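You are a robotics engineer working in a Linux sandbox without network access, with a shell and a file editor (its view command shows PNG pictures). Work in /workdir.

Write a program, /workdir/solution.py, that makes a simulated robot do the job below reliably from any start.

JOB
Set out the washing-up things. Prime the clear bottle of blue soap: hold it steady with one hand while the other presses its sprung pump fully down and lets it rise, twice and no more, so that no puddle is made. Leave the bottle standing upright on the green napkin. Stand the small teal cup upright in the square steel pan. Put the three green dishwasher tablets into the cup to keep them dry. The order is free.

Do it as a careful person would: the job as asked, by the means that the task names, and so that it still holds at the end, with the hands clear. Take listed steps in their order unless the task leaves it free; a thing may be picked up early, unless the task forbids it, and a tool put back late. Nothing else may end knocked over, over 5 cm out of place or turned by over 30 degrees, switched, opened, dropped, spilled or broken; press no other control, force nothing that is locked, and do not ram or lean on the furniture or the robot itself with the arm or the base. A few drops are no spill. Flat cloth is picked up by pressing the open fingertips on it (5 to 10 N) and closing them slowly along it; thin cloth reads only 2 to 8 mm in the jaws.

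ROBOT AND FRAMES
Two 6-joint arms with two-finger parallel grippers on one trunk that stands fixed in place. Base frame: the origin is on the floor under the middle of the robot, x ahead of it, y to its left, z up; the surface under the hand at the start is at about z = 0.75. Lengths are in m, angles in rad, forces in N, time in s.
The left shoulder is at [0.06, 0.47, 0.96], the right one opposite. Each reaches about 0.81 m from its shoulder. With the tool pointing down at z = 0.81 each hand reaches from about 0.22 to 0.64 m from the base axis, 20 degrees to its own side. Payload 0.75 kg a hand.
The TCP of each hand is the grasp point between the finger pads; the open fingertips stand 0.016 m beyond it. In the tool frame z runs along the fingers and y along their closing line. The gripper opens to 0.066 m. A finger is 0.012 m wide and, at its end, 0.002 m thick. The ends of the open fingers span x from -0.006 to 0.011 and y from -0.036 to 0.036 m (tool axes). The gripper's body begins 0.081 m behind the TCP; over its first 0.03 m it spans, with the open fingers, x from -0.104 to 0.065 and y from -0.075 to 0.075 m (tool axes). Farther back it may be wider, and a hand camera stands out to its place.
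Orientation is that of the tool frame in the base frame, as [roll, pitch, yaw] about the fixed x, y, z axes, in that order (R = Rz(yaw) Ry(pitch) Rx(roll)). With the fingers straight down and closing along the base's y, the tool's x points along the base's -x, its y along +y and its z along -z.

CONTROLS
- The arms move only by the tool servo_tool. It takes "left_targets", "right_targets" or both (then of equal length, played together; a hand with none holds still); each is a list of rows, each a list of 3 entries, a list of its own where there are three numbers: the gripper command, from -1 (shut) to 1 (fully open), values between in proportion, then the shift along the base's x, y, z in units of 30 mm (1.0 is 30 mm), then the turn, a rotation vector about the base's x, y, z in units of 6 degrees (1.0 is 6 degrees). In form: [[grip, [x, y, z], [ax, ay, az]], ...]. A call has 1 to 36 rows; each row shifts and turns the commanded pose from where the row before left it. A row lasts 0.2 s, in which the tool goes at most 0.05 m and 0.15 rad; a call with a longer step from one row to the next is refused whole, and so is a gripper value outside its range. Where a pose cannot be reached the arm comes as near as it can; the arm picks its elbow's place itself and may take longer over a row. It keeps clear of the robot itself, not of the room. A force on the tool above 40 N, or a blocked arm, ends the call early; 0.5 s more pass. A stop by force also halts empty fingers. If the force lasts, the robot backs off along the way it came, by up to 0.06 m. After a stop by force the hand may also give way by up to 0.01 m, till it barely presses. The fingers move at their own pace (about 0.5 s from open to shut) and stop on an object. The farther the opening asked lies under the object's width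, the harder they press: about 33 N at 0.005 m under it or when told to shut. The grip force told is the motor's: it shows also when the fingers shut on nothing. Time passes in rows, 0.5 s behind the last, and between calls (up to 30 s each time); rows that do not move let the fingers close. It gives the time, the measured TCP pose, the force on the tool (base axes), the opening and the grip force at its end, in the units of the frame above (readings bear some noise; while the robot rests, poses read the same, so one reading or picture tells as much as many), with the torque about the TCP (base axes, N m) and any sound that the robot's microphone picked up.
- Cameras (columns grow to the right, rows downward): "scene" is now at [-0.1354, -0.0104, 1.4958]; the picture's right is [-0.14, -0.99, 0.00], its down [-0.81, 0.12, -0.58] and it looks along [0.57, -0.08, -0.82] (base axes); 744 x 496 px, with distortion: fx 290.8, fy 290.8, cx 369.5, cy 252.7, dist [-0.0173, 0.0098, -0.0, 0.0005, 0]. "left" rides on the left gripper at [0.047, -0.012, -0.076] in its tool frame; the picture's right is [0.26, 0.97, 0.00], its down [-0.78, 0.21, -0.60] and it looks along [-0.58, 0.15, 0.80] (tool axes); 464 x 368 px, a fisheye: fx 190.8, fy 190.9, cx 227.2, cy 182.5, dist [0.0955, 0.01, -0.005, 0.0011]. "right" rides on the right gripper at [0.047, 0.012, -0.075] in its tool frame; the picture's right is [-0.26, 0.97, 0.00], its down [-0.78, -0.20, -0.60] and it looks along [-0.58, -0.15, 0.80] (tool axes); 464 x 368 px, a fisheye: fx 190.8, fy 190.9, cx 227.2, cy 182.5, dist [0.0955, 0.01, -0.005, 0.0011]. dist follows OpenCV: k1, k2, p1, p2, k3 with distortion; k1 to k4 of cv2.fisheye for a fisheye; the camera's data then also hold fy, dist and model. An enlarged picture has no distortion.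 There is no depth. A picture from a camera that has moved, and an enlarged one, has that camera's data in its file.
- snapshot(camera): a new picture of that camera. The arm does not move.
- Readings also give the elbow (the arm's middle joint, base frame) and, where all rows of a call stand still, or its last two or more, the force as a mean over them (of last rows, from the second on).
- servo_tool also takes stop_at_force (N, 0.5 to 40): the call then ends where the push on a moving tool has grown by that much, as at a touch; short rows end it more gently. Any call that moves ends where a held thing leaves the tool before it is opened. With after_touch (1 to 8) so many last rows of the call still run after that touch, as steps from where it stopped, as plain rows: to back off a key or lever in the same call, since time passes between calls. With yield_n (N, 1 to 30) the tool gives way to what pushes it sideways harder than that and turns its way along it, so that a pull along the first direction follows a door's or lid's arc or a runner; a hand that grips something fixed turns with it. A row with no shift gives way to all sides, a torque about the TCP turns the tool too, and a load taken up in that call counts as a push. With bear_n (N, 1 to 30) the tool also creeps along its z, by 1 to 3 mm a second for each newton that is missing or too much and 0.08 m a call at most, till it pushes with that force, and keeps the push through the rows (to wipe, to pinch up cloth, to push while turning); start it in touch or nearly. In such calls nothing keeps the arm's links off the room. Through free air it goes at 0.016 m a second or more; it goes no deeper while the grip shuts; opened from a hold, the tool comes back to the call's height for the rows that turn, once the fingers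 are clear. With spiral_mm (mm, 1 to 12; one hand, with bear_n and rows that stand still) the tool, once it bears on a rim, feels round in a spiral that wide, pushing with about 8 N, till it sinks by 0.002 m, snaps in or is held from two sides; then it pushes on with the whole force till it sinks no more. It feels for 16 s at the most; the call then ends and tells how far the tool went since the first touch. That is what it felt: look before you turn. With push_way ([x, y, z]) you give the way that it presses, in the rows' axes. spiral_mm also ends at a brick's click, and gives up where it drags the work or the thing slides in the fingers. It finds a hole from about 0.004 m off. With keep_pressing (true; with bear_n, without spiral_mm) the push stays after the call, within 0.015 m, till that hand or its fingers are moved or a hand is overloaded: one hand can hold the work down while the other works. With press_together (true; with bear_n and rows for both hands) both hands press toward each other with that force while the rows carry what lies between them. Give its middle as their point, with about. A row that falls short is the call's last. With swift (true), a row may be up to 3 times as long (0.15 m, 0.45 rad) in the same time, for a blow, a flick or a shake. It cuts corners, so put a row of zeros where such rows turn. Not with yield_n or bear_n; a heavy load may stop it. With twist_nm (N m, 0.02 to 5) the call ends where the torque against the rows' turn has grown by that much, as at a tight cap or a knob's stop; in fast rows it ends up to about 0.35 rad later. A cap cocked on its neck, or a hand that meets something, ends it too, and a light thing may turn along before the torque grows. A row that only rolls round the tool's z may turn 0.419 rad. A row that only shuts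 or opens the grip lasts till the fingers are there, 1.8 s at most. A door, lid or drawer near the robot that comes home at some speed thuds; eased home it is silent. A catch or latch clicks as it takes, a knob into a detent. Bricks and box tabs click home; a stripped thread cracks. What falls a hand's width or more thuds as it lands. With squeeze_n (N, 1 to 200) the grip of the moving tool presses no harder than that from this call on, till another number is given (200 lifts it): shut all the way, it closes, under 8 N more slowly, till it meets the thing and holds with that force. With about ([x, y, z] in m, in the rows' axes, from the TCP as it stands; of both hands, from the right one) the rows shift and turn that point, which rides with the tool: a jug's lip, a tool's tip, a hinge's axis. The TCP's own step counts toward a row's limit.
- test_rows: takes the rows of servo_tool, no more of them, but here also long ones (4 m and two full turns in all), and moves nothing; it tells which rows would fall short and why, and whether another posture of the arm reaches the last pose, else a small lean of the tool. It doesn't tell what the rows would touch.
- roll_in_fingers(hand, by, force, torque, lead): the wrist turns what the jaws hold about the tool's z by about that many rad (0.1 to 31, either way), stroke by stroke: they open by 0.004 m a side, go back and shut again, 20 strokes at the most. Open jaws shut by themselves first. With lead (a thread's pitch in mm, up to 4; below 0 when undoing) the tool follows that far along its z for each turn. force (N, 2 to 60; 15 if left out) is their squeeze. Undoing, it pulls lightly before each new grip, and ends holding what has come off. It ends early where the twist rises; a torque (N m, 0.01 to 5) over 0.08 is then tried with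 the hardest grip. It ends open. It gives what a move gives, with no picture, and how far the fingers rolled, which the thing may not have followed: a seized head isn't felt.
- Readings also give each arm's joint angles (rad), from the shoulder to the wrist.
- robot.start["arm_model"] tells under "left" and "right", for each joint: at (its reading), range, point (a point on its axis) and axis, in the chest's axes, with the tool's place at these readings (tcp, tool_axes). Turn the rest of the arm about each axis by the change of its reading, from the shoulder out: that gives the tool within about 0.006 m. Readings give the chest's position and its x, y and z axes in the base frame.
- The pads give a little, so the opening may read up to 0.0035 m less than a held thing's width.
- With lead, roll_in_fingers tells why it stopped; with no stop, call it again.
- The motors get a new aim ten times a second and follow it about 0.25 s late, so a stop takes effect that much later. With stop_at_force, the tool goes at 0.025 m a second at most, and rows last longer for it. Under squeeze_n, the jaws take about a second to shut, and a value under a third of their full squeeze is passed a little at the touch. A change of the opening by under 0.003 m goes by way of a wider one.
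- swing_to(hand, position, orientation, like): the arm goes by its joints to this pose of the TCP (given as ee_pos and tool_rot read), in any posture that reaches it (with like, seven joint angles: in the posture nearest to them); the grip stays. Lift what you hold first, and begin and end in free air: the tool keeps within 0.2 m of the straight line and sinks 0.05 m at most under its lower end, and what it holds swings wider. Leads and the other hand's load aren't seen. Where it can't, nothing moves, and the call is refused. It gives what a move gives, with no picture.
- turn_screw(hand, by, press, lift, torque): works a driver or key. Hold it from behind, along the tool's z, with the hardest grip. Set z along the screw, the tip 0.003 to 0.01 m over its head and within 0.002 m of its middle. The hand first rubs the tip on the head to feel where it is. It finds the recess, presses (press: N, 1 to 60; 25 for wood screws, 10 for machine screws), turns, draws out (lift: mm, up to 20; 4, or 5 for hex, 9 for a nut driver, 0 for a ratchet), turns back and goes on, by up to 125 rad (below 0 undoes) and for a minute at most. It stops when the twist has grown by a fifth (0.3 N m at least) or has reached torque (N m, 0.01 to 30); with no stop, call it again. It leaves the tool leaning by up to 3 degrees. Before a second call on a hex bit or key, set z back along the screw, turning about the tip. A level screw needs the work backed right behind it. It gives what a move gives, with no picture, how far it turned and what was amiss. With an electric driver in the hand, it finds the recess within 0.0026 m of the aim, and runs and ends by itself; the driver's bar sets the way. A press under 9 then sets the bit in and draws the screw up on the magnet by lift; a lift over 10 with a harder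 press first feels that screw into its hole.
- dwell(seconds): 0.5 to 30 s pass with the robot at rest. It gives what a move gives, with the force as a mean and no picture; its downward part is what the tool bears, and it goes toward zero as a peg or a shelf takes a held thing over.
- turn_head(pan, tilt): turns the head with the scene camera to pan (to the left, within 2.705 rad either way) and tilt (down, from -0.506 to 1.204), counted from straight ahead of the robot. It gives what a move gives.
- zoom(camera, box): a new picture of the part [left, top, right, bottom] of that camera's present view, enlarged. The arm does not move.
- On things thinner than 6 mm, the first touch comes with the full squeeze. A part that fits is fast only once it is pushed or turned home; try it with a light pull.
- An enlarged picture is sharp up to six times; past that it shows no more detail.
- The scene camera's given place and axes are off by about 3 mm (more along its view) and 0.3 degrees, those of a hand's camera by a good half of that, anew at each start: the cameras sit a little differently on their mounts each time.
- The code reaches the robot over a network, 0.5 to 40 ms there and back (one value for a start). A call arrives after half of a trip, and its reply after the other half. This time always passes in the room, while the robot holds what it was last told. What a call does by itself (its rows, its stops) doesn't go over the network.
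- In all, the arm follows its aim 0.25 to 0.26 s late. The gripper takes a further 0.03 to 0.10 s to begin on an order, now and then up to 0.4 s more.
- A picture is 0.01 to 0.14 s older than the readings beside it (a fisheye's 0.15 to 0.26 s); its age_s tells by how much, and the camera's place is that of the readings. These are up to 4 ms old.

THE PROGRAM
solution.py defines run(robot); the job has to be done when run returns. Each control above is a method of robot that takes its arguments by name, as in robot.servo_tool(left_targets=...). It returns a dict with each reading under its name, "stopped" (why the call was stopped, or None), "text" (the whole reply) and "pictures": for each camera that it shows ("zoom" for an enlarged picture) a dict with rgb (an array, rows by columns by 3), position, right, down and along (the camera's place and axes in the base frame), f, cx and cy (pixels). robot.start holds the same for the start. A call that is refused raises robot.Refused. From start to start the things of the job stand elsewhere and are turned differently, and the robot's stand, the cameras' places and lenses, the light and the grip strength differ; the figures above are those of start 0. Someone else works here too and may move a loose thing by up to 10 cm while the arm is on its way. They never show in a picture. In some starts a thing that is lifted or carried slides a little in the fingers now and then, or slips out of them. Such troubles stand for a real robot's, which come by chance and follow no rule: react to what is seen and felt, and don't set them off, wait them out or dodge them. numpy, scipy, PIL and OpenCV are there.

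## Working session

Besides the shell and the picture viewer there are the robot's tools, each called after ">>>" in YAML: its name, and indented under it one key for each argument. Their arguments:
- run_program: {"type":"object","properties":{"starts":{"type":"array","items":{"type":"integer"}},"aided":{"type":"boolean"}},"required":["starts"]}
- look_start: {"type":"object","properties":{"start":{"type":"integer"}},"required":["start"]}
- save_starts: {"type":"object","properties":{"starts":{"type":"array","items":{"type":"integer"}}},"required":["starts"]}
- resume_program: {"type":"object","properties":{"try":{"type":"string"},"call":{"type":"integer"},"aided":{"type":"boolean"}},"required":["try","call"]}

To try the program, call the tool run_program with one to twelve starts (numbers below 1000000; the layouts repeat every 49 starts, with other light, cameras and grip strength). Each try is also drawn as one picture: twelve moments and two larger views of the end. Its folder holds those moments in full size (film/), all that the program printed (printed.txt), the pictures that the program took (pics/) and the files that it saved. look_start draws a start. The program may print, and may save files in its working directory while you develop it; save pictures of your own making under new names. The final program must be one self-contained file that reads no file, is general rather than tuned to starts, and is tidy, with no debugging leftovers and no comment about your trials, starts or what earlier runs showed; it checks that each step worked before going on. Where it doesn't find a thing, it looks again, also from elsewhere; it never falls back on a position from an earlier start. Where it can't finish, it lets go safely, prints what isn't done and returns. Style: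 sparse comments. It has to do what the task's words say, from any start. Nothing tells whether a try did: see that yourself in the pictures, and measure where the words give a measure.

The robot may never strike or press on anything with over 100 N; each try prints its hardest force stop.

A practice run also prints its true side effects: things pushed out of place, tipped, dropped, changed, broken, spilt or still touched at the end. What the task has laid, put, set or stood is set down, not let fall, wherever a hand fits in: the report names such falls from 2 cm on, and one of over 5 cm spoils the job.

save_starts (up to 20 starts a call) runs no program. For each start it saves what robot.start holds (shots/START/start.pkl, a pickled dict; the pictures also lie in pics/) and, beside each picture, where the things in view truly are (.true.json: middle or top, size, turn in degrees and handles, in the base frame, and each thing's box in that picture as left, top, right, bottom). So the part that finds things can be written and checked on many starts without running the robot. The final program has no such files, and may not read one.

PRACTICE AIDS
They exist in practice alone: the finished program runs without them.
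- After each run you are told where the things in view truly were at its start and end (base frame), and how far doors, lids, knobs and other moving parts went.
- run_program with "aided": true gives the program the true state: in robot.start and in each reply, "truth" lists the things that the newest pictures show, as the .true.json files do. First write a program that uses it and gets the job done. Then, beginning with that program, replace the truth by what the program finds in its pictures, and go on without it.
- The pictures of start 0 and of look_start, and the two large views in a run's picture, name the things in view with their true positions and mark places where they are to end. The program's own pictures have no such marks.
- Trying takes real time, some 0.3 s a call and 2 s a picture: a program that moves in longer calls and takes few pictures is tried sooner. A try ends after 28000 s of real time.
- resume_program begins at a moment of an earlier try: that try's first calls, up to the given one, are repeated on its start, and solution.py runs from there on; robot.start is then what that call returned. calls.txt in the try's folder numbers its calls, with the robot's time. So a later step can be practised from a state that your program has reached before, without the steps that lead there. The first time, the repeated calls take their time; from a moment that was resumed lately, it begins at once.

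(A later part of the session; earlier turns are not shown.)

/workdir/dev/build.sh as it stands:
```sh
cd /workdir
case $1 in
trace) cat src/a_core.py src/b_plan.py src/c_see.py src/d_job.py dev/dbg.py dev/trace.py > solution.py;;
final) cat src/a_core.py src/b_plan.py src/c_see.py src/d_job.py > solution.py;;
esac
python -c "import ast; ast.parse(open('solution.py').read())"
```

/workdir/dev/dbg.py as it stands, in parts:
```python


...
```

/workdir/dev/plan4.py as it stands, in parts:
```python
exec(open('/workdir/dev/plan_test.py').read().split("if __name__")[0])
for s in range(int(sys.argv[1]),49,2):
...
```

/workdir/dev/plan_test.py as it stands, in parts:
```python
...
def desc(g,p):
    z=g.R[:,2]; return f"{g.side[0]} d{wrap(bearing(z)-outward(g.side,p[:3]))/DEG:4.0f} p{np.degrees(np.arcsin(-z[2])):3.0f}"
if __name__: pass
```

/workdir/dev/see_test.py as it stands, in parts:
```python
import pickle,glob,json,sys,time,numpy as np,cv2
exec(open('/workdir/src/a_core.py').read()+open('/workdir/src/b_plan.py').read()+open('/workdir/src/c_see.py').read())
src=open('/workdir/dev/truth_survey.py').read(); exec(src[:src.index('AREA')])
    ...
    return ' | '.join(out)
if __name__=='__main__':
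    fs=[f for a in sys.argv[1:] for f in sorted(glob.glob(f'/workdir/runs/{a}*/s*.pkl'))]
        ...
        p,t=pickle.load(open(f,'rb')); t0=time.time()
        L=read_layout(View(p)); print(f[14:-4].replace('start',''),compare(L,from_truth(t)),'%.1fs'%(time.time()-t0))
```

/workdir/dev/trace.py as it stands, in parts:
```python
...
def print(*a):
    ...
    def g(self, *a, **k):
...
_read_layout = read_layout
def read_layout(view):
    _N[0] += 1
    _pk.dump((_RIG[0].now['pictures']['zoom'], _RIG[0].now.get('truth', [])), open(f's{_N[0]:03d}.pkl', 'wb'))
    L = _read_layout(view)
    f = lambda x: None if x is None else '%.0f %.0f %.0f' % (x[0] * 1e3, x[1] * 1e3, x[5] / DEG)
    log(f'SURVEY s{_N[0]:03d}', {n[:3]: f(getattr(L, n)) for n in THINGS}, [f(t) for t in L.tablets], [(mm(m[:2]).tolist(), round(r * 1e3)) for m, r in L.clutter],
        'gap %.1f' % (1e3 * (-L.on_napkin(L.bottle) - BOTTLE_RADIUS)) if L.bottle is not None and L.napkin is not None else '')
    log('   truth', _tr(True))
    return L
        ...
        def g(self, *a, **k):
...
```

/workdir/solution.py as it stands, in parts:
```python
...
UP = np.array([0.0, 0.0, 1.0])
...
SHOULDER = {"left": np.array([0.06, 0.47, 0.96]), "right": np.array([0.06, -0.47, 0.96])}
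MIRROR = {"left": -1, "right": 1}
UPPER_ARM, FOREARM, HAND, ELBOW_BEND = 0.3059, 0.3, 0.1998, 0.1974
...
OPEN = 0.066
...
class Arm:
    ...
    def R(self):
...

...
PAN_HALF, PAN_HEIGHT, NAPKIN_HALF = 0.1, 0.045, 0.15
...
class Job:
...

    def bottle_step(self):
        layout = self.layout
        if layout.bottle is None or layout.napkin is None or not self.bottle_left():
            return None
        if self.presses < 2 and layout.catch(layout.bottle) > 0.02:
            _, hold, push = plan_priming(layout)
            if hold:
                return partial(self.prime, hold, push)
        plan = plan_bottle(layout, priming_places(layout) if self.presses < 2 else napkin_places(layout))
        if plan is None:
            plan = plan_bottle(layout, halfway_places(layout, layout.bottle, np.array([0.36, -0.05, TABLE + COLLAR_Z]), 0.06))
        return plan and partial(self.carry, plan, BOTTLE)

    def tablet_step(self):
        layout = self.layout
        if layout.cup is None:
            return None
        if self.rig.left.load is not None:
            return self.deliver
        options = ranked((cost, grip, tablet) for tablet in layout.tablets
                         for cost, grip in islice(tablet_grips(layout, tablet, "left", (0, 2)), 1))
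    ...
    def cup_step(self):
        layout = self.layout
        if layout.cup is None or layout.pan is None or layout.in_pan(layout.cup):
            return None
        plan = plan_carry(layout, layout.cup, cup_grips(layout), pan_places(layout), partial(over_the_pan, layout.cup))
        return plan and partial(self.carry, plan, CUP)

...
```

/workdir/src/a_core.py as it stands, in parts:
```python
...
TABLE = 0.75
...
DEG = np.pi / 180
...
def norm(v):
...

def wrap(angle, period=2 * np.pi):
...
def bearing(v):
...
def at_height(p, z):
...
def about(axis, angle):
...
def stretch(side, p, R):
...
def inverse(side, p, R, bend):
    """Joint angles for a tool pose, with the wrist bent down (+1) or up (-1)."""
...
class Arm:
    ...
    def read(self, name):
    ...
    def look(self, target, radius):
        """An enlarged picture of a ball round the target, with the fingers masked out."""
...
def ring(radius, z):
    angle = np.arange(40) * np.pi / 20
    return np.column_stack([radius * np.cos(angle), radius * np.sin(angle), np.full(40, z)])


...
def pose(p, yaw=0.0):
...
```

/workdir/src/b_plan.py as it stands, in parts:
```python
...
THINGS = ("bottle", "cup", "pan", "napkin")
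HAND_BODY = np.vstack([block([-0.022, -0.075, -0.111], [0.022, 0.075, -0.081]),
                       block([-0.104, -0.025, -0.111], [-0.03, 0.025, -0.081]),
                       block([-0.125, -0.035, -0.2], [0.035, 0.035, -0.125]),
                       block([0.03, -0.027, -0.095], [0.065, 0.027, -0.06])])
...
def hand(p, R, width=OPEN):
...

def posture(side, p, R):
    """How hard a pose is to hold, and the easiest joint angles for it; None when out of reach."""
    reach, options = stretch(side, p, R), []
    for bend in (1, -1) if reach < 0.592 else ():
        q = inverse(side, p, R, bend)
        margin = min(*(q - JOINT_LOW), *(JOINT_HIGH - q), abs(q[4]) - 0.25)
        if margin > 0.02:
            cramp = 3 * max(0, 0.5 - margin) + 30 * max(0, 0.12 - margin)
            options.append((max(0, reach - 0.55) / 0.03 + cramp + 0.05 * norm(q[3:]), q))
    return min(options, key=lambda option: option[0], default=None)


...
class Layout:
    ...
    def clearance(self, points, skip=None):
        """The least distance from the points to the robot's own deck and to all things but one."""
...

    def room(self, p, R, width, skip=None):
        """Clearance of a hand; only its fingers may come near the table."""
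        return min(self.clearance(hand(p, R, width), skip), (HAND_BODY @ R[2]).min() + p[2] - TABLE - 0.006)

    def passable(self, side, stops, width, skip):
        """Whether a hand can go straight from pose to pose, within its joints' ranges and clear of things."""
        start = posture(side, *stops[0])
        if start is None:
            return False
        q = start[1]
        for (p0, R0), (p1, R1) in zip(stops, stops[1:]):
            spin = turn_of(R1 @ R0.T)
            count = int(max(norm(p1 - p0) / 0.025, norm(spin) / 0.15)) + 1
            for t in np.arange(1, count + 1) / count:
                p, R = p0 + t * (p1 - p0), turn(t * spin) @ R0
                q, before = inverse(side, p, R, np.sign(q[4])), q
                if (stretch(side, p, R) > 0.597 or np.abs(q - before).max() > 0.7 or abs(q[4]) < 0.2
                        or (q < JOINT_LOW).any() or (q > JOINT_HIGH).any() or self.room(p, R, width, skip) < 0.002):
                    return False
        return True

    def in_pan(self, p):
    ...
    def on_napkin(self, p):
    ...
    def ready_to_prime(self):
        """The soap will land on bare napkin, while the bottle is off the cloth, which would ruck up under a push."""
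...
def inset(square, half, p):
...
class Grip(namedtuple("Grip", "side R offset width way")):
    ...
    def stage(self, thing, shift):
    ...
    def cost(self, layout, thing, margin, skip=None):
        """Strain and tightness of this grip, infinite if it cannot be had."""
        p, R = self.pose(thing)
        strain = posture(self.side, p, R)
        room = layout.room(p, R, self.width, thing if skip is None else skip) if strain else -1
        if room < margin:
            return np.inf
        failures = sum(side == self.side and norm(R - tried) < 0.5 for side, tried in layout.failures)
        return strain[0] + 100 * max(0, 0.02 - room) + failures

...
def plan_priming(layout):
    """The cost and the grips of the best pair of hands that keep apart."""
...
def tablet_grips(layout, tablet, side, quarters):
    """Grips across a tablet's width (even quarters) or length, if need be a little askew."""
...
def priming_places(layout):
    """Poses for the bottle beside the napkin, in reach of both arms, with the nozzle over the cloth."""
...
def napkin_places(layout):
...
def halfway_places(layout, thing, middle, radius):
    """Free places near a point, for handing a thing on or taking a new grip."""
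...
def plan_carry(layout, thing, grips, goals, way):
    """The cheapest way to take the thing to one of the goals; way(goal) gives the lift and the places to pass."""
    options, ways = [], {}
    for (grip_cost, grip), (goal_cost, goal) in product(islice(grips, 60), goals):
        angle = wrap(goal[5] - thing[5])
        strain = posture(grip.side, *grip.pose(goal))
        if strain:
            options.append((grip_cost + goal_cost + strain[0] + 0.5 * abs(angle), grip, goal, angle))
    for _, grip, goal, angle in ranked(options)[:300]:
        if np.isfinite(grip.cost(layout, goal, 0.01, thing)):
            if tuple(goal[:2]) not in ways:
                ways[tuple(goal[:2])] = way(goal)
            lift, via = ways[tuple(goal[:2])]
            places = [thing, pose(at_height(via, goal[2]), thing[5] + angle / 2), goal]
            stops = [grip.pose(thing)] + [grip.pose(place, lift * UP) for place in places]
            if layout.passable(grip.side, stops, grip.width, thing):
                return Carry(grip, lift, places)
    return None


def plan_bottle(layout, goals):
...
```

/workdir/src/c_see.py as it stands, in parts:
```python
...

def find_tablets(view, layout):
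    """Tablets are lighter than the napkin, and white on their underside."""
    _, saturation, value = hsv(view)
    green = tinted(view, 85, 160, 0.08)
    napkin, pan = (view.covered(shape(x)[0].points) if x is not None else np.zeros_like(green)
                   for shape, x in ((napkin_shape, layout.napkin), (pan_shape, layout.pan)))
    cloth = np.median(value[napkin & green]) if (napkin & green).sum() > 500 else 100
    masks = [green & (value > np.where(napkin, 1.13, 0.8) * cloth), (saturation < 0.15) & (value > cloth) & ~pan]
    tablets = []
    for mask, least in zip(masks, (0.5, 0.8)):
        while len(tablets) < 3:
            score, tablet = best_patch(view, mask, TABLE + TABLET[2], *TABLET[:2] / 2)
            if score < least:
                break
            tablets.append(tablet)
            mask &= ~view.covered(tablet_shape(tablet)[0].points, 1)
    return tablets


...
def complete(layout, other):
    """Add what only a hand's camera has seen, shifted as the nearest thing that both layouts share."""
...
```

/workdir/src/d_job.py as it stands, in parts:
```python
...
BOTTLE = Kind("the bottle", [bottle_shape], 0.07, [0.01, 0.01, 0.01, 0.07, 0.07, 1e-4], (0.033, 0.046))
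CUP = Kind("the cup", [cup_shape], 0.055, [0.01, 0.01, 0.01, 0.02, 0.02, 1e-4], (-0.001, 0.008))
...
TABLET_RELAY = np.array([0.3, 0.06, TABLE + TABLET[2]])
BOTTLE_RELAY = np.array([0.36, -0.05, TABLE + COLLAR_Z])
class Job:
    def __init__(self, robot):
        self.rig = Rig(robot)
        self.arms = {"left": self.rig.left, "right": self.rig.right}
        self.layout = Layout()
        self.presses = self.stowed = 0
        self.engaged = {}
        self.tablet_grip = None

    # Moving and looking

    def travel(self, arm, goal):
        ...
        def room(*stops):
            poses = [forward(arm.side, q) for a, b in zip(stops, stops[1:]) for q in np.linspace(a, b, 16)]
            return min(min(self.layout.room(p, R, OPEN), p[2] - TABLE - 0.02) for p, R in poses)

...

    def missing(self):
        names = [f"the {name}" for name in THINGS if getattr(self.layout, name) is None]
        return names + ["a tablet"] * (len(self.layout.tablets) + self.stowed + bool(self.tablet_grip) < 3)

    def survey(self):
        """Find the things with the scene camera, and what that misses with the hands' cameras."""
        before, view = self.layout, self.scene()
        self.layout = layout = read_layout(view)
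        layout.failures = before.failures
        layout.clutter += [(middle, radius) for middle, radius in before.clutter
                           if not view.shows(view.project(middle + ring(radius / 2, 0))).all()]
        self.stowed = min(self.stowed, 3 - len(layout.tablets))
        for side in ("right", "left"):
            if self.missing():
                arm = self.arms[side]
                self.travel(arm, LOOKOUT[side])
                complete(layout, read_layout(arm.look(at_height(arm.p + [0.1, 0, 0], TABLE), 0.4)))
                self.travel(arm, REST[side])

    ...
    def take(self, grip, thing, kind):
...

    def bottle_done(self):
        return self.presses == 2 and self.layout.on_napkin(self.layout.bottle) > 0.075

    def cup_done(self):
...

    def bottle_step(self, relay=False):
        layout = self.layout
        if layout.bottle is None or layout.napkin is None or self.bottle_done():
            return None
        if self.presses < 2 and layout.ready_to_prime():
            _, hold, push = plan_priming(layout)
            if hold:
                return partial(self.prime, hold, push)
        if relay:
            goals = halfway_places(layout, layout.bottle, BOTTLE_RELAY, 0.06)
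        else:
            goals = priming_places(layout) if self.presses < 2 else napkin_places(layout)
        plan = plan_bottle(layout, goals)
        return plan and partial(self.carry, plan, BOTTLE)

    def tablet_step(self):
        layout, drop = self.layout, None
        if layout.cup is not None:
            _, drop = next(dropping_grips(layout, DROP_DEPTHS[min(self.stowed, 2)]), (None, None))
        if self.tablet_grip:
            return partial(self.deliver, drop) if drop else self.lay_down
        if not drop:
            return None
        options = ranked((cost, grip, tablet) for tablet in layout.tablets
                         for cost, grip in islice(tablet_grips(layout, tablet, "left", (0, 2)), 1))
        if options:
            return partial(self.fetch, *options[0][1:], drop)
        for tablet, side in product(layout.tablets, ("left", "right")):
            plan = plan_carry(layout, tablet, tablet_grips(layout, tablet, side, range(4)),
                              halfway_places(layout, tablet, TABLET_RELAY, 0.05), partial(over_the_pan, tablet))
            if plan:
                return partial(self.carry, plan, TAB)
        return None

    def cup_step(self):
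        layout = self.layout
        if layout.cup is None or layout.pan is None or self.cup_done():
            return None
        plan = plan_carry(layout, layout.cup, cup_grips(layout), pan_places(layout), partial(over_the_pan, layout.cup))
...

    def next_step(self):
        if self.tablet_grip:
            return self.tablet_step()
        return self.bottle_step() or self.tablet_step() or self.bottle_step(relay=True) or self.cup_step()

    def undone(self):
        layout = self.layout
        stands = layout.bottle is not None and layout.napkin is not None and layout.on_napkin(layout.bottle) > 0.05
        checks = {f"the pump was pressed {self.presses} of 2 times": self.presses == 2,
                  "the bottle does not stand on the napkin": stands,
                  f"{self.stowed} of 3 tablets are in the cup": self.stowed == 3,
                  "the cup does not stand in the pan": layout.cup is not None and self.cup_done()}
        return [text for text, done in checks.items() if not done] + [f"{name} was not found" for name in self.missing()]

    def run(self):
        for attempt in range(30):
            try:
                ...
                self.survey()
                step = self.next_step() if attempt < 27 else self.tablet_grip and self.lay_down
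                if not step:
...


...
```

```bash
cd /workdir && python - <<'EOF'
s=open('src/c_see.py').read()
s=s.replace("def find_tablets(view, layout):","def find_tablets(view, layout, expected):")
s=s.replace('''    for mask, least in zip(masks, (0.5, 0.8)):
        while len(tablets) < 3:''','''    for mask, least, most in zip(masks, (0.5, 0.8), (3, expected)):
        while len(tablets) < most:''')
s=s.replace("def read_layout(view):","def read_layout(view, loose_tablets):").replace("find_tablets(view, layout)\n","find_tablets(view, layout, loose_tablets)\n")
open('src/c_see.py','w').write(s)
s=open('src/d_job.py').read()
s=s.replace('''    def missing(self):
        names = [f"the {name}" for name in THINGS if getattr(self.layout, name) is None]
        return names + ["a tablet"] * (len(self.layout.tablets) + self.stowed + bool(self.tablet_grip) < 3)
''','''    def loose_tablets(self):
        return 3 - self.stowed - bool(self.tablet_grip)

    def missing(self):
        names = [f"the {name}" for name in THINGS if getattr(self.layout, name) is None]
        return names + ["a tablet"] * (len(self.layout.tablets) < self.loose_tablets())
''')
s=s.replace("layout = read_layout(view)","layout = read_layout(view, self.loose_tablets())")
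s=s.replace('''                complete(layout, read_layout(arm.look(at_height(arm.p + [0.1, 0, 0], TABLE), 0.4)))
''','''                view = arm.look(at_height(arm.p + [0.1, 0, 0], TABLE), 0.4)
                complete(layout, read_layout(view, self.loose_tablets()))
''')
s=s.replace('''        self.tablet_grip = None

    # Moving''','''        self.tablet_grip = None
        self.tries_left = {self.bottle_step: 10, self.tablet_step: 14, self.bottle_relay: 3, self.cup_step: 5}

    # Moving''')
a=s.index("    def bottle_step"); b=s.index("    def tablet_step")
s=s[:a]+'''    def bottle_step(self):
        layout = self.layout
        if not self.bottle_to_do():
            return None
        if self.presses < 2 and layout.ready_to_prime():
            _, hold, push = plan_priming(layout)
            if hold:
                return partial(self.prime, hold, push)
        plan = plan_bottle(layout, priming_places(layout) if self.presses < 2 else napkin_places(layout))
        return plan and partial(self.carry, plan, BOTTLE)

    def bottle_relay(self):
        """Where one grip cannot bring the bottle to its place, it first goes where it is easier to take."""
        layout = self.layout
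        if not self.bottle_to_do() or not self.tries_left[self.bottle_step]:
            return None
        plan = plan_bottle(layout, halfway_places(layout, layout.bottle, BOTTLE_RELAY, 0.06))
        return plan and partial(self.carry, plan, BOTTLE)

'''+s[b:]
a=s.index("    def bottle_done"); b=s.index("    def bottle_step")
s=s[:a]+'''    def bottle_to_do(self):
        layout = self.layout
        if layout.bottle is None or layout.napkin is None:
            return False
        return self.presses < 2 or layout.on_napkin(layout.bottle) < 0.075

'''+s[b:]
s=s.replace("layout.pan is None or self.cup_done()","layout.pan is None or layout.in_pan(layout.cup)").replace("is not None and self.cup_done()","is not None and layout.in_pan(layout.cup)")
a=s.index("    def next_step"); b=s.index("    def undone")
s=s[:a]+'''    def next_step(self):
        for choose in [self.tablet_step] if self.tablet_grip else self.tries_left:
            step = self.tries_left[choose] and choose()
            if step:
                self.tries_left[choose] -= 1
                return step
        return self.tablet_grip and self.lay_down

'''+s[b:]
s=s.replace('''        if self.tablet_grip:
            return partial(self.deliver, drop) if drop else self.lay_down
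        if not drop:
            return None
''','''        if not drop:
            return None
        if self.tablet_grip:
            return partial(self.deliver, drop)
''')
s=s.replace("step = self.next_step() if attempt < 27 else self.tablet_grip and self.lay_down","step = self.next_step()").replace("range(30)","range(40)")
open('src/d_job.py','w').write(s)
s=open('dev/trace.py').read()
s=s.replace("def read_layout(view):","def read_layout(view, n):").replace("_read_layout(view)","_read_layout(view, n)")
open('dev/trace.py','w').write(s)
EOF
sed -i 's/read_layout(View(p))/read_layout(View(p),3)/' dev/see_*.py
sed -i "s/if n=='bunch of keys': L.clutter=.*/if n=='bunch of keys': L.clutter=[(at_height(np.add(t['centre'],[0,-0.009,0]),TABLE),0.041)]/" dev/plan_test.py
cat > dev/plan5.py <<'EOF'
exec(open('/workdir/dev/plan_test.py').read().split("if __name__")[0])
exec(open('/workdir/src/c_see.py').read()+open('/workdir/src/d_job.py').read())
class Rig:
    def __init__(s,r): s.left=s.right=None
def simulate(L):
    j=Job(None); j.layout=L; out=[]
    if not L.clutter: L.clutter=[(at_height(L.napkin[:3]+[-0.12,-0.029,0],TABLE),0.041)]
    for k in range(25):
        st=j.next_step()
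        if not st: break
        n=st.func.__name__; a=st.args
        if n=='carry':
            c,kind=a[:2]; g=c.places[2]
            tag=kind.name[4:7]
            if kind is BOTTLE:
                d=(g[:3]-L.napkin[:3])@about(2,wrap(L.napkin[5],np.pi/2))
                tag+='(%.0f,%.0f)'%(d[0]*100,d[1]*100)
            out.append(tag+' '+desc(c.grip,c.places[0]).replace(' ','')+' t%.0f l%.0f'%((g[5]-c.places[0][5])/DEG,c.lift*1e3))
            if kind is BOTTLE: L.bottle=g
            elif kind is CUP: L.cup=g
            else: L.tablets=[g if t is c.places[0] else t for t in L.tablets]
        elif n=='prime': j.presses=2; out.append('PRIME '+desc(a[0],L.bottle).replace(' ','')+'/'+desc(a[1],L.bottle).replace(' ',''))
        elif n=='fetch': j.stowed+=1; L.tablets=[t for t in L.tablets if t is not a[1]]; out.append('T')
    return out,j.undone()
if __name__=='__main__':
  for s in range(int(sys.argv[1]),49,2):
    t0=time.time(); out,u=simulate(layout(s)); print(s,*out,u or '','%.0fs'%(time.time()-t0),sep='|',flush=True)
EOF
(python dev/plan5.py 0 > dev/p0.txt 2>&1 &  python dev/plan5.py 1 > dev/p1.txt 2>&1; wait); cat dev/p0.txt dev/p1.txt | sort -n
```

```text
0|bot(-19,10) rd-63p80 t-80 l18|PRIME ld22p27/rd37p45|bot(0,0) rd-38p80 t-8 l18|T|T|T|cup ld93p90 t0 l63||7s
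1|bot(-19,10) rd-64p50 t260 l18|PRIME ld22p27/rd37p45|bot(0,0) rd-38p80 t-8 l18|T|T|T|cup ld93p90 t0 l63||6s
2|bot(-19,10) rd-64p80 t-58 l18|PRIME ld22p27/rd37p45|bot(0,0) rd-38p80 t-8 l18|T|T|tab ld136p80 t362 l63|T|cup ld93p90 t0 l63||7s
3|bot(-19,10) rd-55p80 t-70 l18|PRIME ld22p27/rd37p45|bot(0,0) rd-38p80 t-8 l18|T|T|tab ld128p70 t298 l63|T|cup ld93p90 t0 l63||6s
4|bot(-10,19) rd123p60 t419 l34|PRIME rd122p27/ld82p55|bot(0,0) rd121p80 t2 l18|T|T|tab ld134p80 t358 l63|T|cup ld93p90 t0 l63||7s
5|bot(-10,19) rd135p60 t464 l18|PRIME rd122p27/ld82p55|bot(0,0) rd118p80 t2 l18|T|T|T|cup ld87p90 t0 l63||7s
6|bot(-19,10) rd-66p50 t-81 l18|PRIME ld22p27/rd37p45|bot(0,0) rd-37p70 t-8 l18|T|T|cup ld-96p90 t0 l63|['2 of 3 tablets are in the cup']|5s
7|bot(-8,19) rd127p70 t372 l18|PRIME ld52p27/rd112p55|bot(0,0) rd127p80 t2 l18|T|T|tab ld-39p80 t4 l63|T|cup ld98p90 t0 l63||6s
8|bot(-7,19) rd114p60 t332 l18|PRIME ld47p27/rd112p55|bot(0,0) rd123p80 t2 l18|T|T|T|cup ld93p90 t0 l63||6s
9|bot(-10,19) rd143p70 t452 l18|PRIME ld47p27/rd112p55|bot(0,0) rd125p80 t-38 l18|T|T|T|cup ld-51p80 t0 l63||4s
10|bot(-10,19) rd128p70 t349 l18|PRIME ld57p27/rd112p55|bot(0,0) rd129p80 t2 l18|T|T|T|cup ld55p80 t0 l63||4s
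11|bot(-7,19) ld30p40 t284 l18|PRIME rd122p27/ld82p55|bot(0,0) rd119p70 t2 l18|T|T|T|cup ld87p90 t0 l63||6s
12|bot(-19,10) rd-54p60 t-82 l18|PRIME ld17p27/rd37p45|bot(0,0) rd-33p80 t-8 l18|T|T|T|cup ld-51p80 t0 l63||6s
13|bot(-19,10) rd-57p50 t-82 l18|PRIME ld22p27/rd37p45|bot(0,0) rd-37p70 t-8 l18|T|T|T|cup ld-96p90 t0 l63||7s
14|bot(-10,19) rd124p60 t361 l18|PRIME ld47p27/rd112p55|bot(0,0) rd125p80 t-38 l18|T|T|T|cup ld-51p80 t0 l63||5s
15|bot(-19,10) rd-61p50 t265 l18|PRIME ld22p27/rd37p45|bot(0,0) rd-38p80 t-8 l18|T|T|T|cup ld93p90 t0 l63||8s
16|T|T|T|bot(-14,13) ld-132p50 t-8 l18|bot(-19,10) rd-44p80 t-72 l18|PRIME rd-33p27/ld-53p45|bot(0,0) rd-46p80 t12 l18|cup ld-61p90 t0 l63||23s
17|bot(-10,19) rd144p60 t462 l18|PRIME ld47p27/rd112p55|bot(0,0) rd125p80 t-38 l18|T|T|T|cup ld-51p80 t0 l63||5s
18|bot(-10,19) rd115p60 t345 l18|PRIME rd122p27/ld82p55|bot(0,0) rd121p80 t2 l18|T|T|T|cup ld93p90 t0 l63||5s
19|bot(-19,10) rd-38p60 t15 l18|PRIME ld22p27/rd37p45|bot(0,0) rd-38p80 t-8 l18|T|T|T|cup ld93p90 t0 l63||6s
20|bot(-19,10) rd-41p40 t8 l18|PRIME rd-33p27/ld-38p45|bot(0,0) rd-42p80 t-8 l18|T|T|T|cup ld87p90 t0 l63||5s
21|bot(-10,19) rd144p60 t457 l18|PRIME rd122p27/ld82p55|bot(0,0) rd121p80 t2 l18|T|T|T|cup ld93p90 t0 l63||6s
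22|bot(-8,19) rd125p50 t373 l18|PRIME rd122p27/ld82p55|bot(0,0) rd119p70 t2 l18|T|T|T|cup ld87p90 t0 l63||6s
23|bot(-10,19) rd-43p80 t275 l18|PRIME rd122p27/ld82p55|bot(0,0) rd121p80 t2 l18|T|T|T|cup ld93p90 t0 l63||6s
24|bot(-19,10) rd-40p40 t11 l18|PRIME ld22p27/rd37p45|bot(0,0) rd-37p70 t-8 l18|T|T|T|cup ld-96p90 t0 l63||5s
25|bot(-10,19) rd136p50 t460 l18|PRIME rd122p27/ld82p55|bot(0,0) rd118p80 t2 l18|T|T|T|cup ld87p90 t0 l63||6s
26|bot(-19,10) rd-35p70 t38 l18|PRIME ld17p27/rd37p45|bot(0,0) rd-33p80 t-8 l18|T|T|tab rd115p50 t307 l63|T|cup ld-51p80 t0 l63||5s
27|bot(-19,10) rd-59p40 t-75 l18|PRIME rd-33p27/ld-53p45|bot(0,0) rd-46p80 t12 l18|T|T|T|cup ld-61p90 t0 l63||6s
28|bot(-19,10) rd-59p50 t-67 l18|PRIME ld22p27/rd37p45|bot(0,0) rd-37p70 t-8 l18|T|T|T|cup ld-96p90 t0 l63||5s
29|bot(-10,19) rd120p70 t416 l18|PRIME rd122p27/ld82p55|bot(0,0) rd121p80 t2 l18|T|T|T|cup ld93p90 t0 l63||6s
30|T|T|T|bot(-19,19) ld-138p50 t370 l18|bot(-10,19) rd116p70 t118 l18|PRIME rd127p27/ld82p55|bot(0,0) rd121p70 t-18 l18|cup ld-96p90 t0 l63||16s
31|bot(-10,19) rd144p60 t466 l18|PRIME ld47p27/rd112p55|bot(0,0) rd125p80 t-38 l18|T|T|T|cup ld-51p80 t0 l63||5s
32|bot(-10,19) rd145p50 t433 l18|PRIME rd122p27/ld82p55|bot(0,0) rd118p80 t2 l18|T|T|T|cup ld87p90 t0 l63||6s
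33|bot(-10,19) rd118p50 t356 l18|PRIME ld52p27/rd112p55|bot(0,0) rd128p60 t-38 l18|T|T|T|cup ld47p80 t0 l63||3s
34|bot(-19,10) rd-49p60 t6 l18|PRIME ld17p27/rd37p45|bot(0,0) rd-33p80 t-8 l18|T|T|T|cup ld-51p80 t0 l63||5s
35|bot(-19,10) rd-46p80 t-65 l18|PRIME ld17p27/rd37p45|bot(0,0) rd-33p80 t-8 l18|T|T|T|cup ld-51p80 t0 l63||5s
36|bot(-19,10) rd-68p60 t266 l18|PRIME rd-33p27/ld-38p45|bot(0,0) rd-42p80 t-8 l18|T|T|tab ld129p80 t361 l63|T|cup ld87p90 t0 l63||8s
37|T|T|T|bot(-23,24) rd161p50 t355 l18|bot(-10,19) rd116p60 t118 l18|PRIME ld52p27/rd112p55|bot(0,0) rd128p60 t-38 l18|cup ld47p80 t0 l63||10s
38|bot(-10,19) ld42p50 t333 l18|PRIME rd127p27/ld82p55|bot(0,0) rd121p70 t-18 l18|T|T|T|cup ld-96p90 t0 l63||5s
39|bot(-10,19) rd123p60 t380 l34|PRIME rd122p27/ld82p55|bot(0,0) rd121p80 t2 l18|T|T|T|cup ld93p90 t0 l63||6s
40|bot(-19,10) rd-38p70 t-19 l18|PRIME ld17p27/rd37p45|bot(0,0) rd-33p80 t-8 l18|T|T|T|cup ld-51p80 t0 l63||8s
41|bot(-3,19) rd114p50 t338 l18|PRIME ld47p27/rd97p55|bot(0,0) rd126p70 t2 l18|T|T|T|cup ld93p90 t0 l63||4s
42|bot(-10,19) rd138p50 t468 l18|PRIME ld47p27/rd112p55|bot(0,0) rd125p80 t-38 l18|T|T|T|cup ld-51p80 t0 l63||5s
43|bot(-19,10) rd-61p50 t-82 l18|PRIME ld12p27/rd37p45|bot(0,0) rd-28p70 t-8 l18|T|T|T|cup ld47p80 t0 l63||3s
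44|bot(-19,10) rd-62p50 t277 l18|PRIME ld17p27/rd37p45|bot(0,0) rd-33p80 t-8 l18|T|T|T|cup ld-51p80 t0 l63||4s
45|bot(-19,10) rd-57p70 t-82 l18|PRIME ld22p27/rd37p45|bot(0,0) rd-38p80 t-8 l18|T|T|T|cup ld93p90 t0 l63||6s
46|bot(-19,10) rd114p80 t115 l18|PRIME ld17p27/rd37p45|bot(0,0) rd-33p80 t-8 l18|T|T|T|cup ld-51p80 t0 l63||4s
47|bot(-10,19) rd139p50 t467 l18|PRIME rd127p27/ld82p55|bot(0,0) rd121p70 t-18 l18|T|T|T|cup ld-96p90 t0 l63||6s
48|bot(-5,19) rd123p50 t377 l18|PRIME ld47p27/rd97p55|bot(0,0) rd124p50 t2 l18|T|T|T|cup ld-96p90 t0 l63||4s
```

```bash
cd /workdir && cat > dev/t6.py <<'EOF'
exec(open('/workdir/dev/plan5.py').read().split("if __name__=='__main__'")[0])
for s in (6,26,3,2,4,7,36):
    L=layout(s); out,u=simulate(L)
    L0=layout(s); t=max(L0.tablets,key=lambda t:t[0]); L.tablets=[t]; L.cup=L0.cup
    print(s,'tablet',t[:2],t[5]/DEG,'pan',L.pan[:2],'dL %.3f dR %.3f'%(norm((t[:3]-SHOULDER['left'])[:2]),norm((t[:3]-SHOULDER['right'])[:2])),'gap to pan %.3f'%(-inset(L.pan,PAN_HALF,t)))
    for side in ('left','right'):
        g=list(tablet_grips(L,t,side,range(4)))
        print('   ',side,len(g),[(round(c,1),round(float(np.degrees(np.arcsin(-x.R[2,2])))),round(bearing(x.R[:,1])/DEG),round(x.width,3),round(L.room(*x.pose(t),x.width,t),4)) for c,x in g[:3]])
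EOF
python dev/t6.py 2>&1 | sed 's/np.float64//g'
```

```text
6 tablet [0.56 0.05] -157.0 pan [0.6  0.19] dL 0.656 dR 0.726 gap to pan 0.033
    left 0 []
    right 2 [((11.5), 50, 110, (0.048), (0.0075)), ((12.5), 50, 110, (0.042), (0.0075))]
26 tablet [0.54 0.01] -87.0 pan [0.6  0.14] dL 0.670 dR 0.680 gap to pan 0.028
    left 0 []
    right 10 [((6.5), 50, -110, (0.048), (0.0169)), ((6.8), 50, -100, (0.048), (0.0213)), ((7.3), 50, 70, (0.048), (0.0075))]
3 tablet [ 0.5  -0.03] -138.0 pan [0.55 0.14] dL 0.667 dR 0.624 gap to pan 0.064
    left 2 [((8.1), 70, -10, (0.058), (0.005)), ((8.9), 70, -10, (0.052), (0.0066))]
    right 66 [((1.7), 70, -90, (0.044), (0.0264)), ((2.0), 60, -90, (0.044), (0.0323)), ((2.7), 70, -90, (0.038), (0.0286))]
2 tablet [0.42 0.1 ] -82.0 pan [0.55 0.14] dL 0.511 dR 0.675 gap to pan 0.029
    left 88 [(0.9, 70, 0, (0.054), (0.0203)), ((0.9), 80, 0, (0.054), (0.016)), ((1.1), 70, 180, (0.054), (0.0181))]
    right 12 [((7.0), 50, -170, (0.058), (0.0159)), ((7.0), 50, -160, (0.058), (0.0111)), ((7.3), 50, 20, (0.058), (0.0075))]
4 tablet [0.41 0.13] -78.0 pan [0.55 0.14] dL 0.492 dR 0.696 gap to pan 0.030
    left 87 [((1.0), 70, 0, (0.054), (0.0194)), ((1.1), 80, 0, (0.054), (0.0145)), ((1.3), 70, 180, (0.054), (0.0163))]
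    right 4 [((8.8), 50, 20, (0.058), (0.0075)), ((9.2), 50, -160, (0.058), (0.0103)), ((9.8), 50, 20, (0.052), (0.0075))]
7 tablet [0.41 0.03] 96.0 pan [0.55 0.09] dL 0.567 dR 0.612 gap to pan 0.030
    left 94 [((1.2), 80, 180, (0.054), (0.0187)), ((1.4), 70, 0, (0.054), (0.0208)), ((1.4), 70, 180, (0.054), (0.0223))]
    right 72 [((2.0), 60, 0, (0.054), (0.023)), ((2.0), 60, 180, (0.054), (0.0227)), ((2.2), 70, 180, (0.054), (0.0223))]
36 tablet [0.42 0.18] -101.0 pan [0.55 0.19] dL 0.462 dR 0.738 gap to pan 0.028
    left 71 [((1.5), 80, 0, (0.054), (0.0133)), ((1.8), 80, 180, (0.054), (0.0088)), ((1.8), 90, 0, (0.054), (0.006))]
    right 0 []
```

```bash
cd /workdir && python - <<'EOF'
s=open('src/b_plan.py').read()
s=s.replace('''    def room(self, p, R, width, skip=None):
        """Clearance of a hand; only its fingers may come near the table."""
        return min(self.clearance(hand(p, R, width), skip), (HAND_BODY @ R[2]).min() + p[2] - TABLE - 0.006)
''','''    def room(self, side, p, R, width, skip=None):
        """Clearance of a hand and its forearm; only the fingers may come near the table."""
        return min(self.clearance(hand(p, R, width), skip), self.clearance(forearm(side, p, R), skip) - 0.04,
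                   (HAND_BODY @ R[2]).min() + p[2] - TABLE - 0.006)
''')
s=s.replace("self.room(p, R, width, skip)","self.room(side, p, R, width, skip)").replace("layout.room(p, R, self.width","layout.room(self.side, p, R, self.width")
s=s.replace('''def posture(side, p, R):''','''def forearm(side, p, R):
    q = inverse(side, p, R, 1)
    back = -about(2, MIRROR[side] * q[0]) @ about(1, q[1] + q[2]) @ UP
    return p - HAND * R[:, 2] + np.outer(np.linspace(0, FOREARM, 11), back)


def posture(side, p, R):''')
s=s.replace("[grip.pose(place, lift * UP) for place in places]","[grip.stage(place, lift * UP) for place in places]")
open('src/b_plan.py','w').write(s)
s=open('src/d_job.py').read()
s=s.replace("self.layout.room(p, R, OPEN)","self.layout.room(arm.side, p, R, OPEN)")
open('src/d_job.py','w').write(s)
EOF
cat > dev/t6.py <<'EOF'
exec(open('/workdir/dev/plan5.py').read().split("if __name__=='__main__'")[0])
L=layout(6); out,u=simulate(L); print(out,u)
L0=layout(6); t=max(L0.tablets,key=lambda t:t[0]); L.tablets=[t]; L.cup=L0.cup
for c,g in tablet_grips(L,t,'right',range(4)):
    p,R=g.pose(t); print(c,stretch('right',p,R),posture('right',p,R))
    for h in (0.02,0.04,0.063): p,R=g.stage(t,h*UP); print(h,stretch('right',p,R),L.room('right',p,R,g.width,t),inverse('right',p,R,1),inverse('right',p,R,-1))
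    for cc,goal in halfway_places(L,t,TABLET_RELAY,0.05)[:18]: print(goal[[0,1,5]],g.cost(L,goal,0.01,t),g.cost(L,goal,0.004,t))
    break
EOF
python dev/t6.py 2>&1 | sed 's/np.float64//g'
```

```text
['bot(-19,10) rd-66p50 t-81 l18', 'PRIME ld22p27/rd37p45', 'bot(0,0) rd-37p70 t-8 l18', 'T', 'T', 'cup ld-96p90 t0 l63'] ['2 of 3 tablets are in the cup']
11.518084691368315 0.5863489609366799 ((5.6683073828518316), array([ 0.81,  1.19,  0.71, -0.08,  0.55, -3.03]))
0.02 0.5853711922516472 0.011059165742775559 [ 0.81  1.15  0.72 -0.08  0.58 -3.03] [ 0.81  1.15  0.72  3.07 -0.58  0.11]
0.04 0.5850758595641302 0.011059165742775559 [ 0.81  1.11  0.72 -0.07  0.61 -3.03] [ 0.81  1.11  0.72  3.07 -0.61  0.11]
0.063 0.5855811126396455 0.024043176995441895 [ 0.81  1.07  0.72 -0.07  0.65 -3.04] [ 0.81  1.07  0.72  3.07 -0.65  0.1 ]
[0.3  0.06 0.  ] inf inf
[0.3  0.06 0.35] inf inf
[0.3  0.06 0.7 ] inf inf
[0.3  0.06 1.05] inf inf
[0.3  0.06 1.4 ] inf inf
[0.3  0.06 1.75] inf inf
[0.3  0.06 2.09] inf inf
[0.3  0.06 2.44] inf inf
[0.3  0.06 2.79] inf inf
[0.3  0.06 3.14] inf inf
[0.3  0.06 3.49] inf inf
[0.3  0.06 3.84] inf inf
[0.3  0.06 4.19] inf inf
[0.3  0.06 4.54] inf 2.0071860084632975
[0.3  0.06 4.89] inf 1.871800825405778
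[0.3  0.06 5.24] inf 2.7665074425680403
[0.3  0.06 5.59] inf inf
[0.3  0.06 5.93] inf inf
```

```bash
cd /workdir && sed -i 's/if np.isfinite(grip.cost(layout, goal, 0.01, thing)):/if np.isfinite(grip.cost(layout, goal, 0.006, thing)):/' src/b_plan.py && python dev/t6.py 2>&1 | head -1; sh dev/build.sh trace
```

```text
['bot(-19,10) rd-66p50 t-81 l18', 'PRIME ld22p27/rd37p45', 'bot(0,0) rd-37p70 t-8 l18', 'T', 'T', 'cup ld-96p90 t0 l63'] ['2 of 3 tablets are in the cup']
```

>>> run_program:
  starts: [200,202,205]
  aided: true

```text
start 200: the program ran to its end; ended at 272 s after 292 calls; force stops 0; side effects: none; picture: runs/024_start200/film.png
truly, at the start (base frame, m): hand soap bottle middle [0.47, -0.032, 0.828], turned -51.0 degrees; hand soap pump middle [0.467, -0.035, 0.928], slid to -0.0 (shut 0.0, open 0.013); green napkin middle [0.52, -0.26, 0.75], its own corners [[0.647, -0.091, 0.75], [0.35, -0.133, 0.75], [0.392, -0.43, 0.75], [0.689, -0.388, 0.75]], 100% lying open; brush cup middle [0.4, 0.25, 0.788], turned 180.0 degrees; cakepan top [0.55, 0.14, 0.754], turned 180.0 degrees; dishwasher tablet middle [0.415, 0.129, 0.758], turned -78.0 degrees; dishwasher tablet middle [0.248, 0.19, 0.758], turned -55.0 degrees; dishwasher tablet middle [0.354, -0.022, 0.758], turned 134.0 degrees; bunch of keys middle [0.4, -0.28, 0.754], turned -150.0 degrees; cake pan middle [0.55, 0.14, 0.772], turned 180.0 degrees
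truly, at the end (base frame, m): hand soap bottle middle [0.519, -0.261, 0.829], turned 12.0 degrees; hand soap pump middle [0.52, -0.265, 0.929], slid to -0.0 (shut 0.0, open 0.013); green napkin middle [0.519, -0.26, 0.75], its own corners [[0.647, -0.091, 0.75], [0.35, -0.133, 0.75], [0.392, -0.429, 0.75], [0.689, -0.388, 0.75]], 100% lying open; brush cup middle [0.535, 0.146, 0.792], turned -180.0 degrees; dishwasher tablet middle [0.534, 0.144, 0.798], turned -36.0 degrees; dishwasher tablet middle [0.536, 0.145, 0.766], turned -42.0 degrees; dishwasher tablet middle [0.533, 0.146, 0.782], turned 140.0 degrees; bunch of keys middle [0.4, -0.28, 0.754], turned -150.0 degrees
truly, parts that move: hand soap pump slides from 0 (shut) to 13 (open) mm: -0 at the start, -0 to 13 on the way, -0 at the end
Done.

start 202: the program ran to its end; ended at 230 s after 230 calls; force stops 0; side effects: none; picture: runs/024_start202/film.png
truly, at the start (base frame, m): hand soap bottle middle [0.425, 0.062, 0.828], turned 179.0 degrees; hand soap pump middle [0.425, 0.066, 0.928], slid to -0.0 (shut 0.0, open 0.013); green napkin middle [0.57, -0.21, 0.75], its own corners [[0.697, -0.041, 0.75], [0.4, -0.083, 0.75], [0.442, -0.38, 0.75], [0.739, -0.338, 0.75]], 100% lying open; brush cup middle [0.45, 0.3, 0.788], turned 180.0 degrees; cakepan top [0.6, 0.19, 0.754], turned 180.0 degrees; dishwasher tablet middle [0.358, 0.191, 0.758], turned 137.0 degrees; dishwasher tablet middle [0.341, 0.091, 0.758], turned -57.0 degrees; dishwasher tablet middle [0.565, 0.052, 0.758], turned -157.0 degrees; bunch of keys middle [0.45, -0.23, 0.754], turned -150.0 degrees; cake pan middle [0.6, 0.19, 0.772], turned 180.0 degrees
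truly, at the end (base frame, m): hand soap bottle middle [0.573, -0.211, 0.829], turned 111.0 degrees; hand soap pump middle [0.577, -0.209, 0.929], slid to -0.0 (shut 0.0, open 0.013); green napkin middle [0.565, -0.208, 0.751], its own corners [[0.692, -0.046, 0.75], [0.401, -0.082, 0.75], [0.441, -0.38, 0.75], [0.733, -0.316, 0.75]], 100% lying open; brush cup middle [0.58, 0.197, 0.792], turned -178.0 degrees; cakepan top [0.6, 0.19, 0.754], turned 180.0 degrees; dishwasher tablet middle [0.579, 0.197, 0.766], turned 162.0 degrees; dishwasher tablet middle [0.578, 0.198, 0.782], turned -18.0 degrees; dishwasher tablet middle [0.565, 0.052, 0.758], turned -157.0 degrees; bunch of keys middle [0.45, -0.23, 0.754], turned -150.0 degrees
truly, parts that move: hand soap pump slides from 0 (shut) to 13 (open) mm: -0 at the start, -0 to 13 on the way, -0 at the end
Looking again: the tablet is not where it was.
Not done: 2 of 3 tablets are in the cup.

start 205: the program ran to its end; ended at 283 s after 295 calls; force stops 0; side effects: none; picture: runs/024_start205/film.png
truly, at the start (base frame, m): hand soap bottle middle [0.461, -0.039, 0.828], turned -84.0 degrees; hand soap pump middle [0.457, -0.039, 0.928], slid to -0.0 (shut 0.0, open 0.013); green napkin middle [0.57, -0.26, 0.75], its own corners [[0.697, -0.091, 0.75], [0.4, -0.133, 0.75], [0.442, -0.429, 0.75], [0.739, -0.388, 0.75]], 100% lying open; brush cup middle [0.45, 0.25, 0.788], turned 180.0 degrees; cakepan top [0.6, 0.14, 0.754], turned -180.0 degrees; dishwasher tablet middle [0.434, 0.141, 0.758], turned 46.0 degrees; dishwasher tablet middle [0.346, -0.038, 0.758], turned -76.0 degrees; dishwasher tablet middle [0.38, 0.052, 0.758], turned 163.0 degrees
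truly, at the end (base frame, m): hand soap bottle middle [0.576, -0.256, 0.829], turned -28.0 degrees; hand soap pump middle [0.574, -0.26, 0.929], slid to -0.0 (shut 0.0, open 0.013); green napkin middle [0.57, -0.26, 0.75], its own corners [[0.697, -0.091, 0.75], [0.4, -0.133, 0.75], [0.442, -0.429, 0.75], [0.739, -0.388, 0.75]], 100% lying open; brush cup middle [0.56, 0.16, 0.792], turned 173.0 degrees; cakepan top [0.6, 0.14, 0.754], turned 180.0 degrees; dishwasher tablet middle [0.561, 0.157, 0.782], turned 135.0 degrees; dishwasher tablet middle [0.558, 0.156, 0.798], turned -65.0 degrees; dishwasher tablet middle [0.56, 0.162, 0.766], turned -44.0 degrees; bunch of keys middle [0.45, -0.28, 0.754], turned -150.0 degrees
truly, parts that move: hand soap pump slides from 0 (shut) to 13 (open) mm: -0 at the start, -0 to 13 on the way, -0 at the end
Looking again: the tablet is not where it was.
Done.
```

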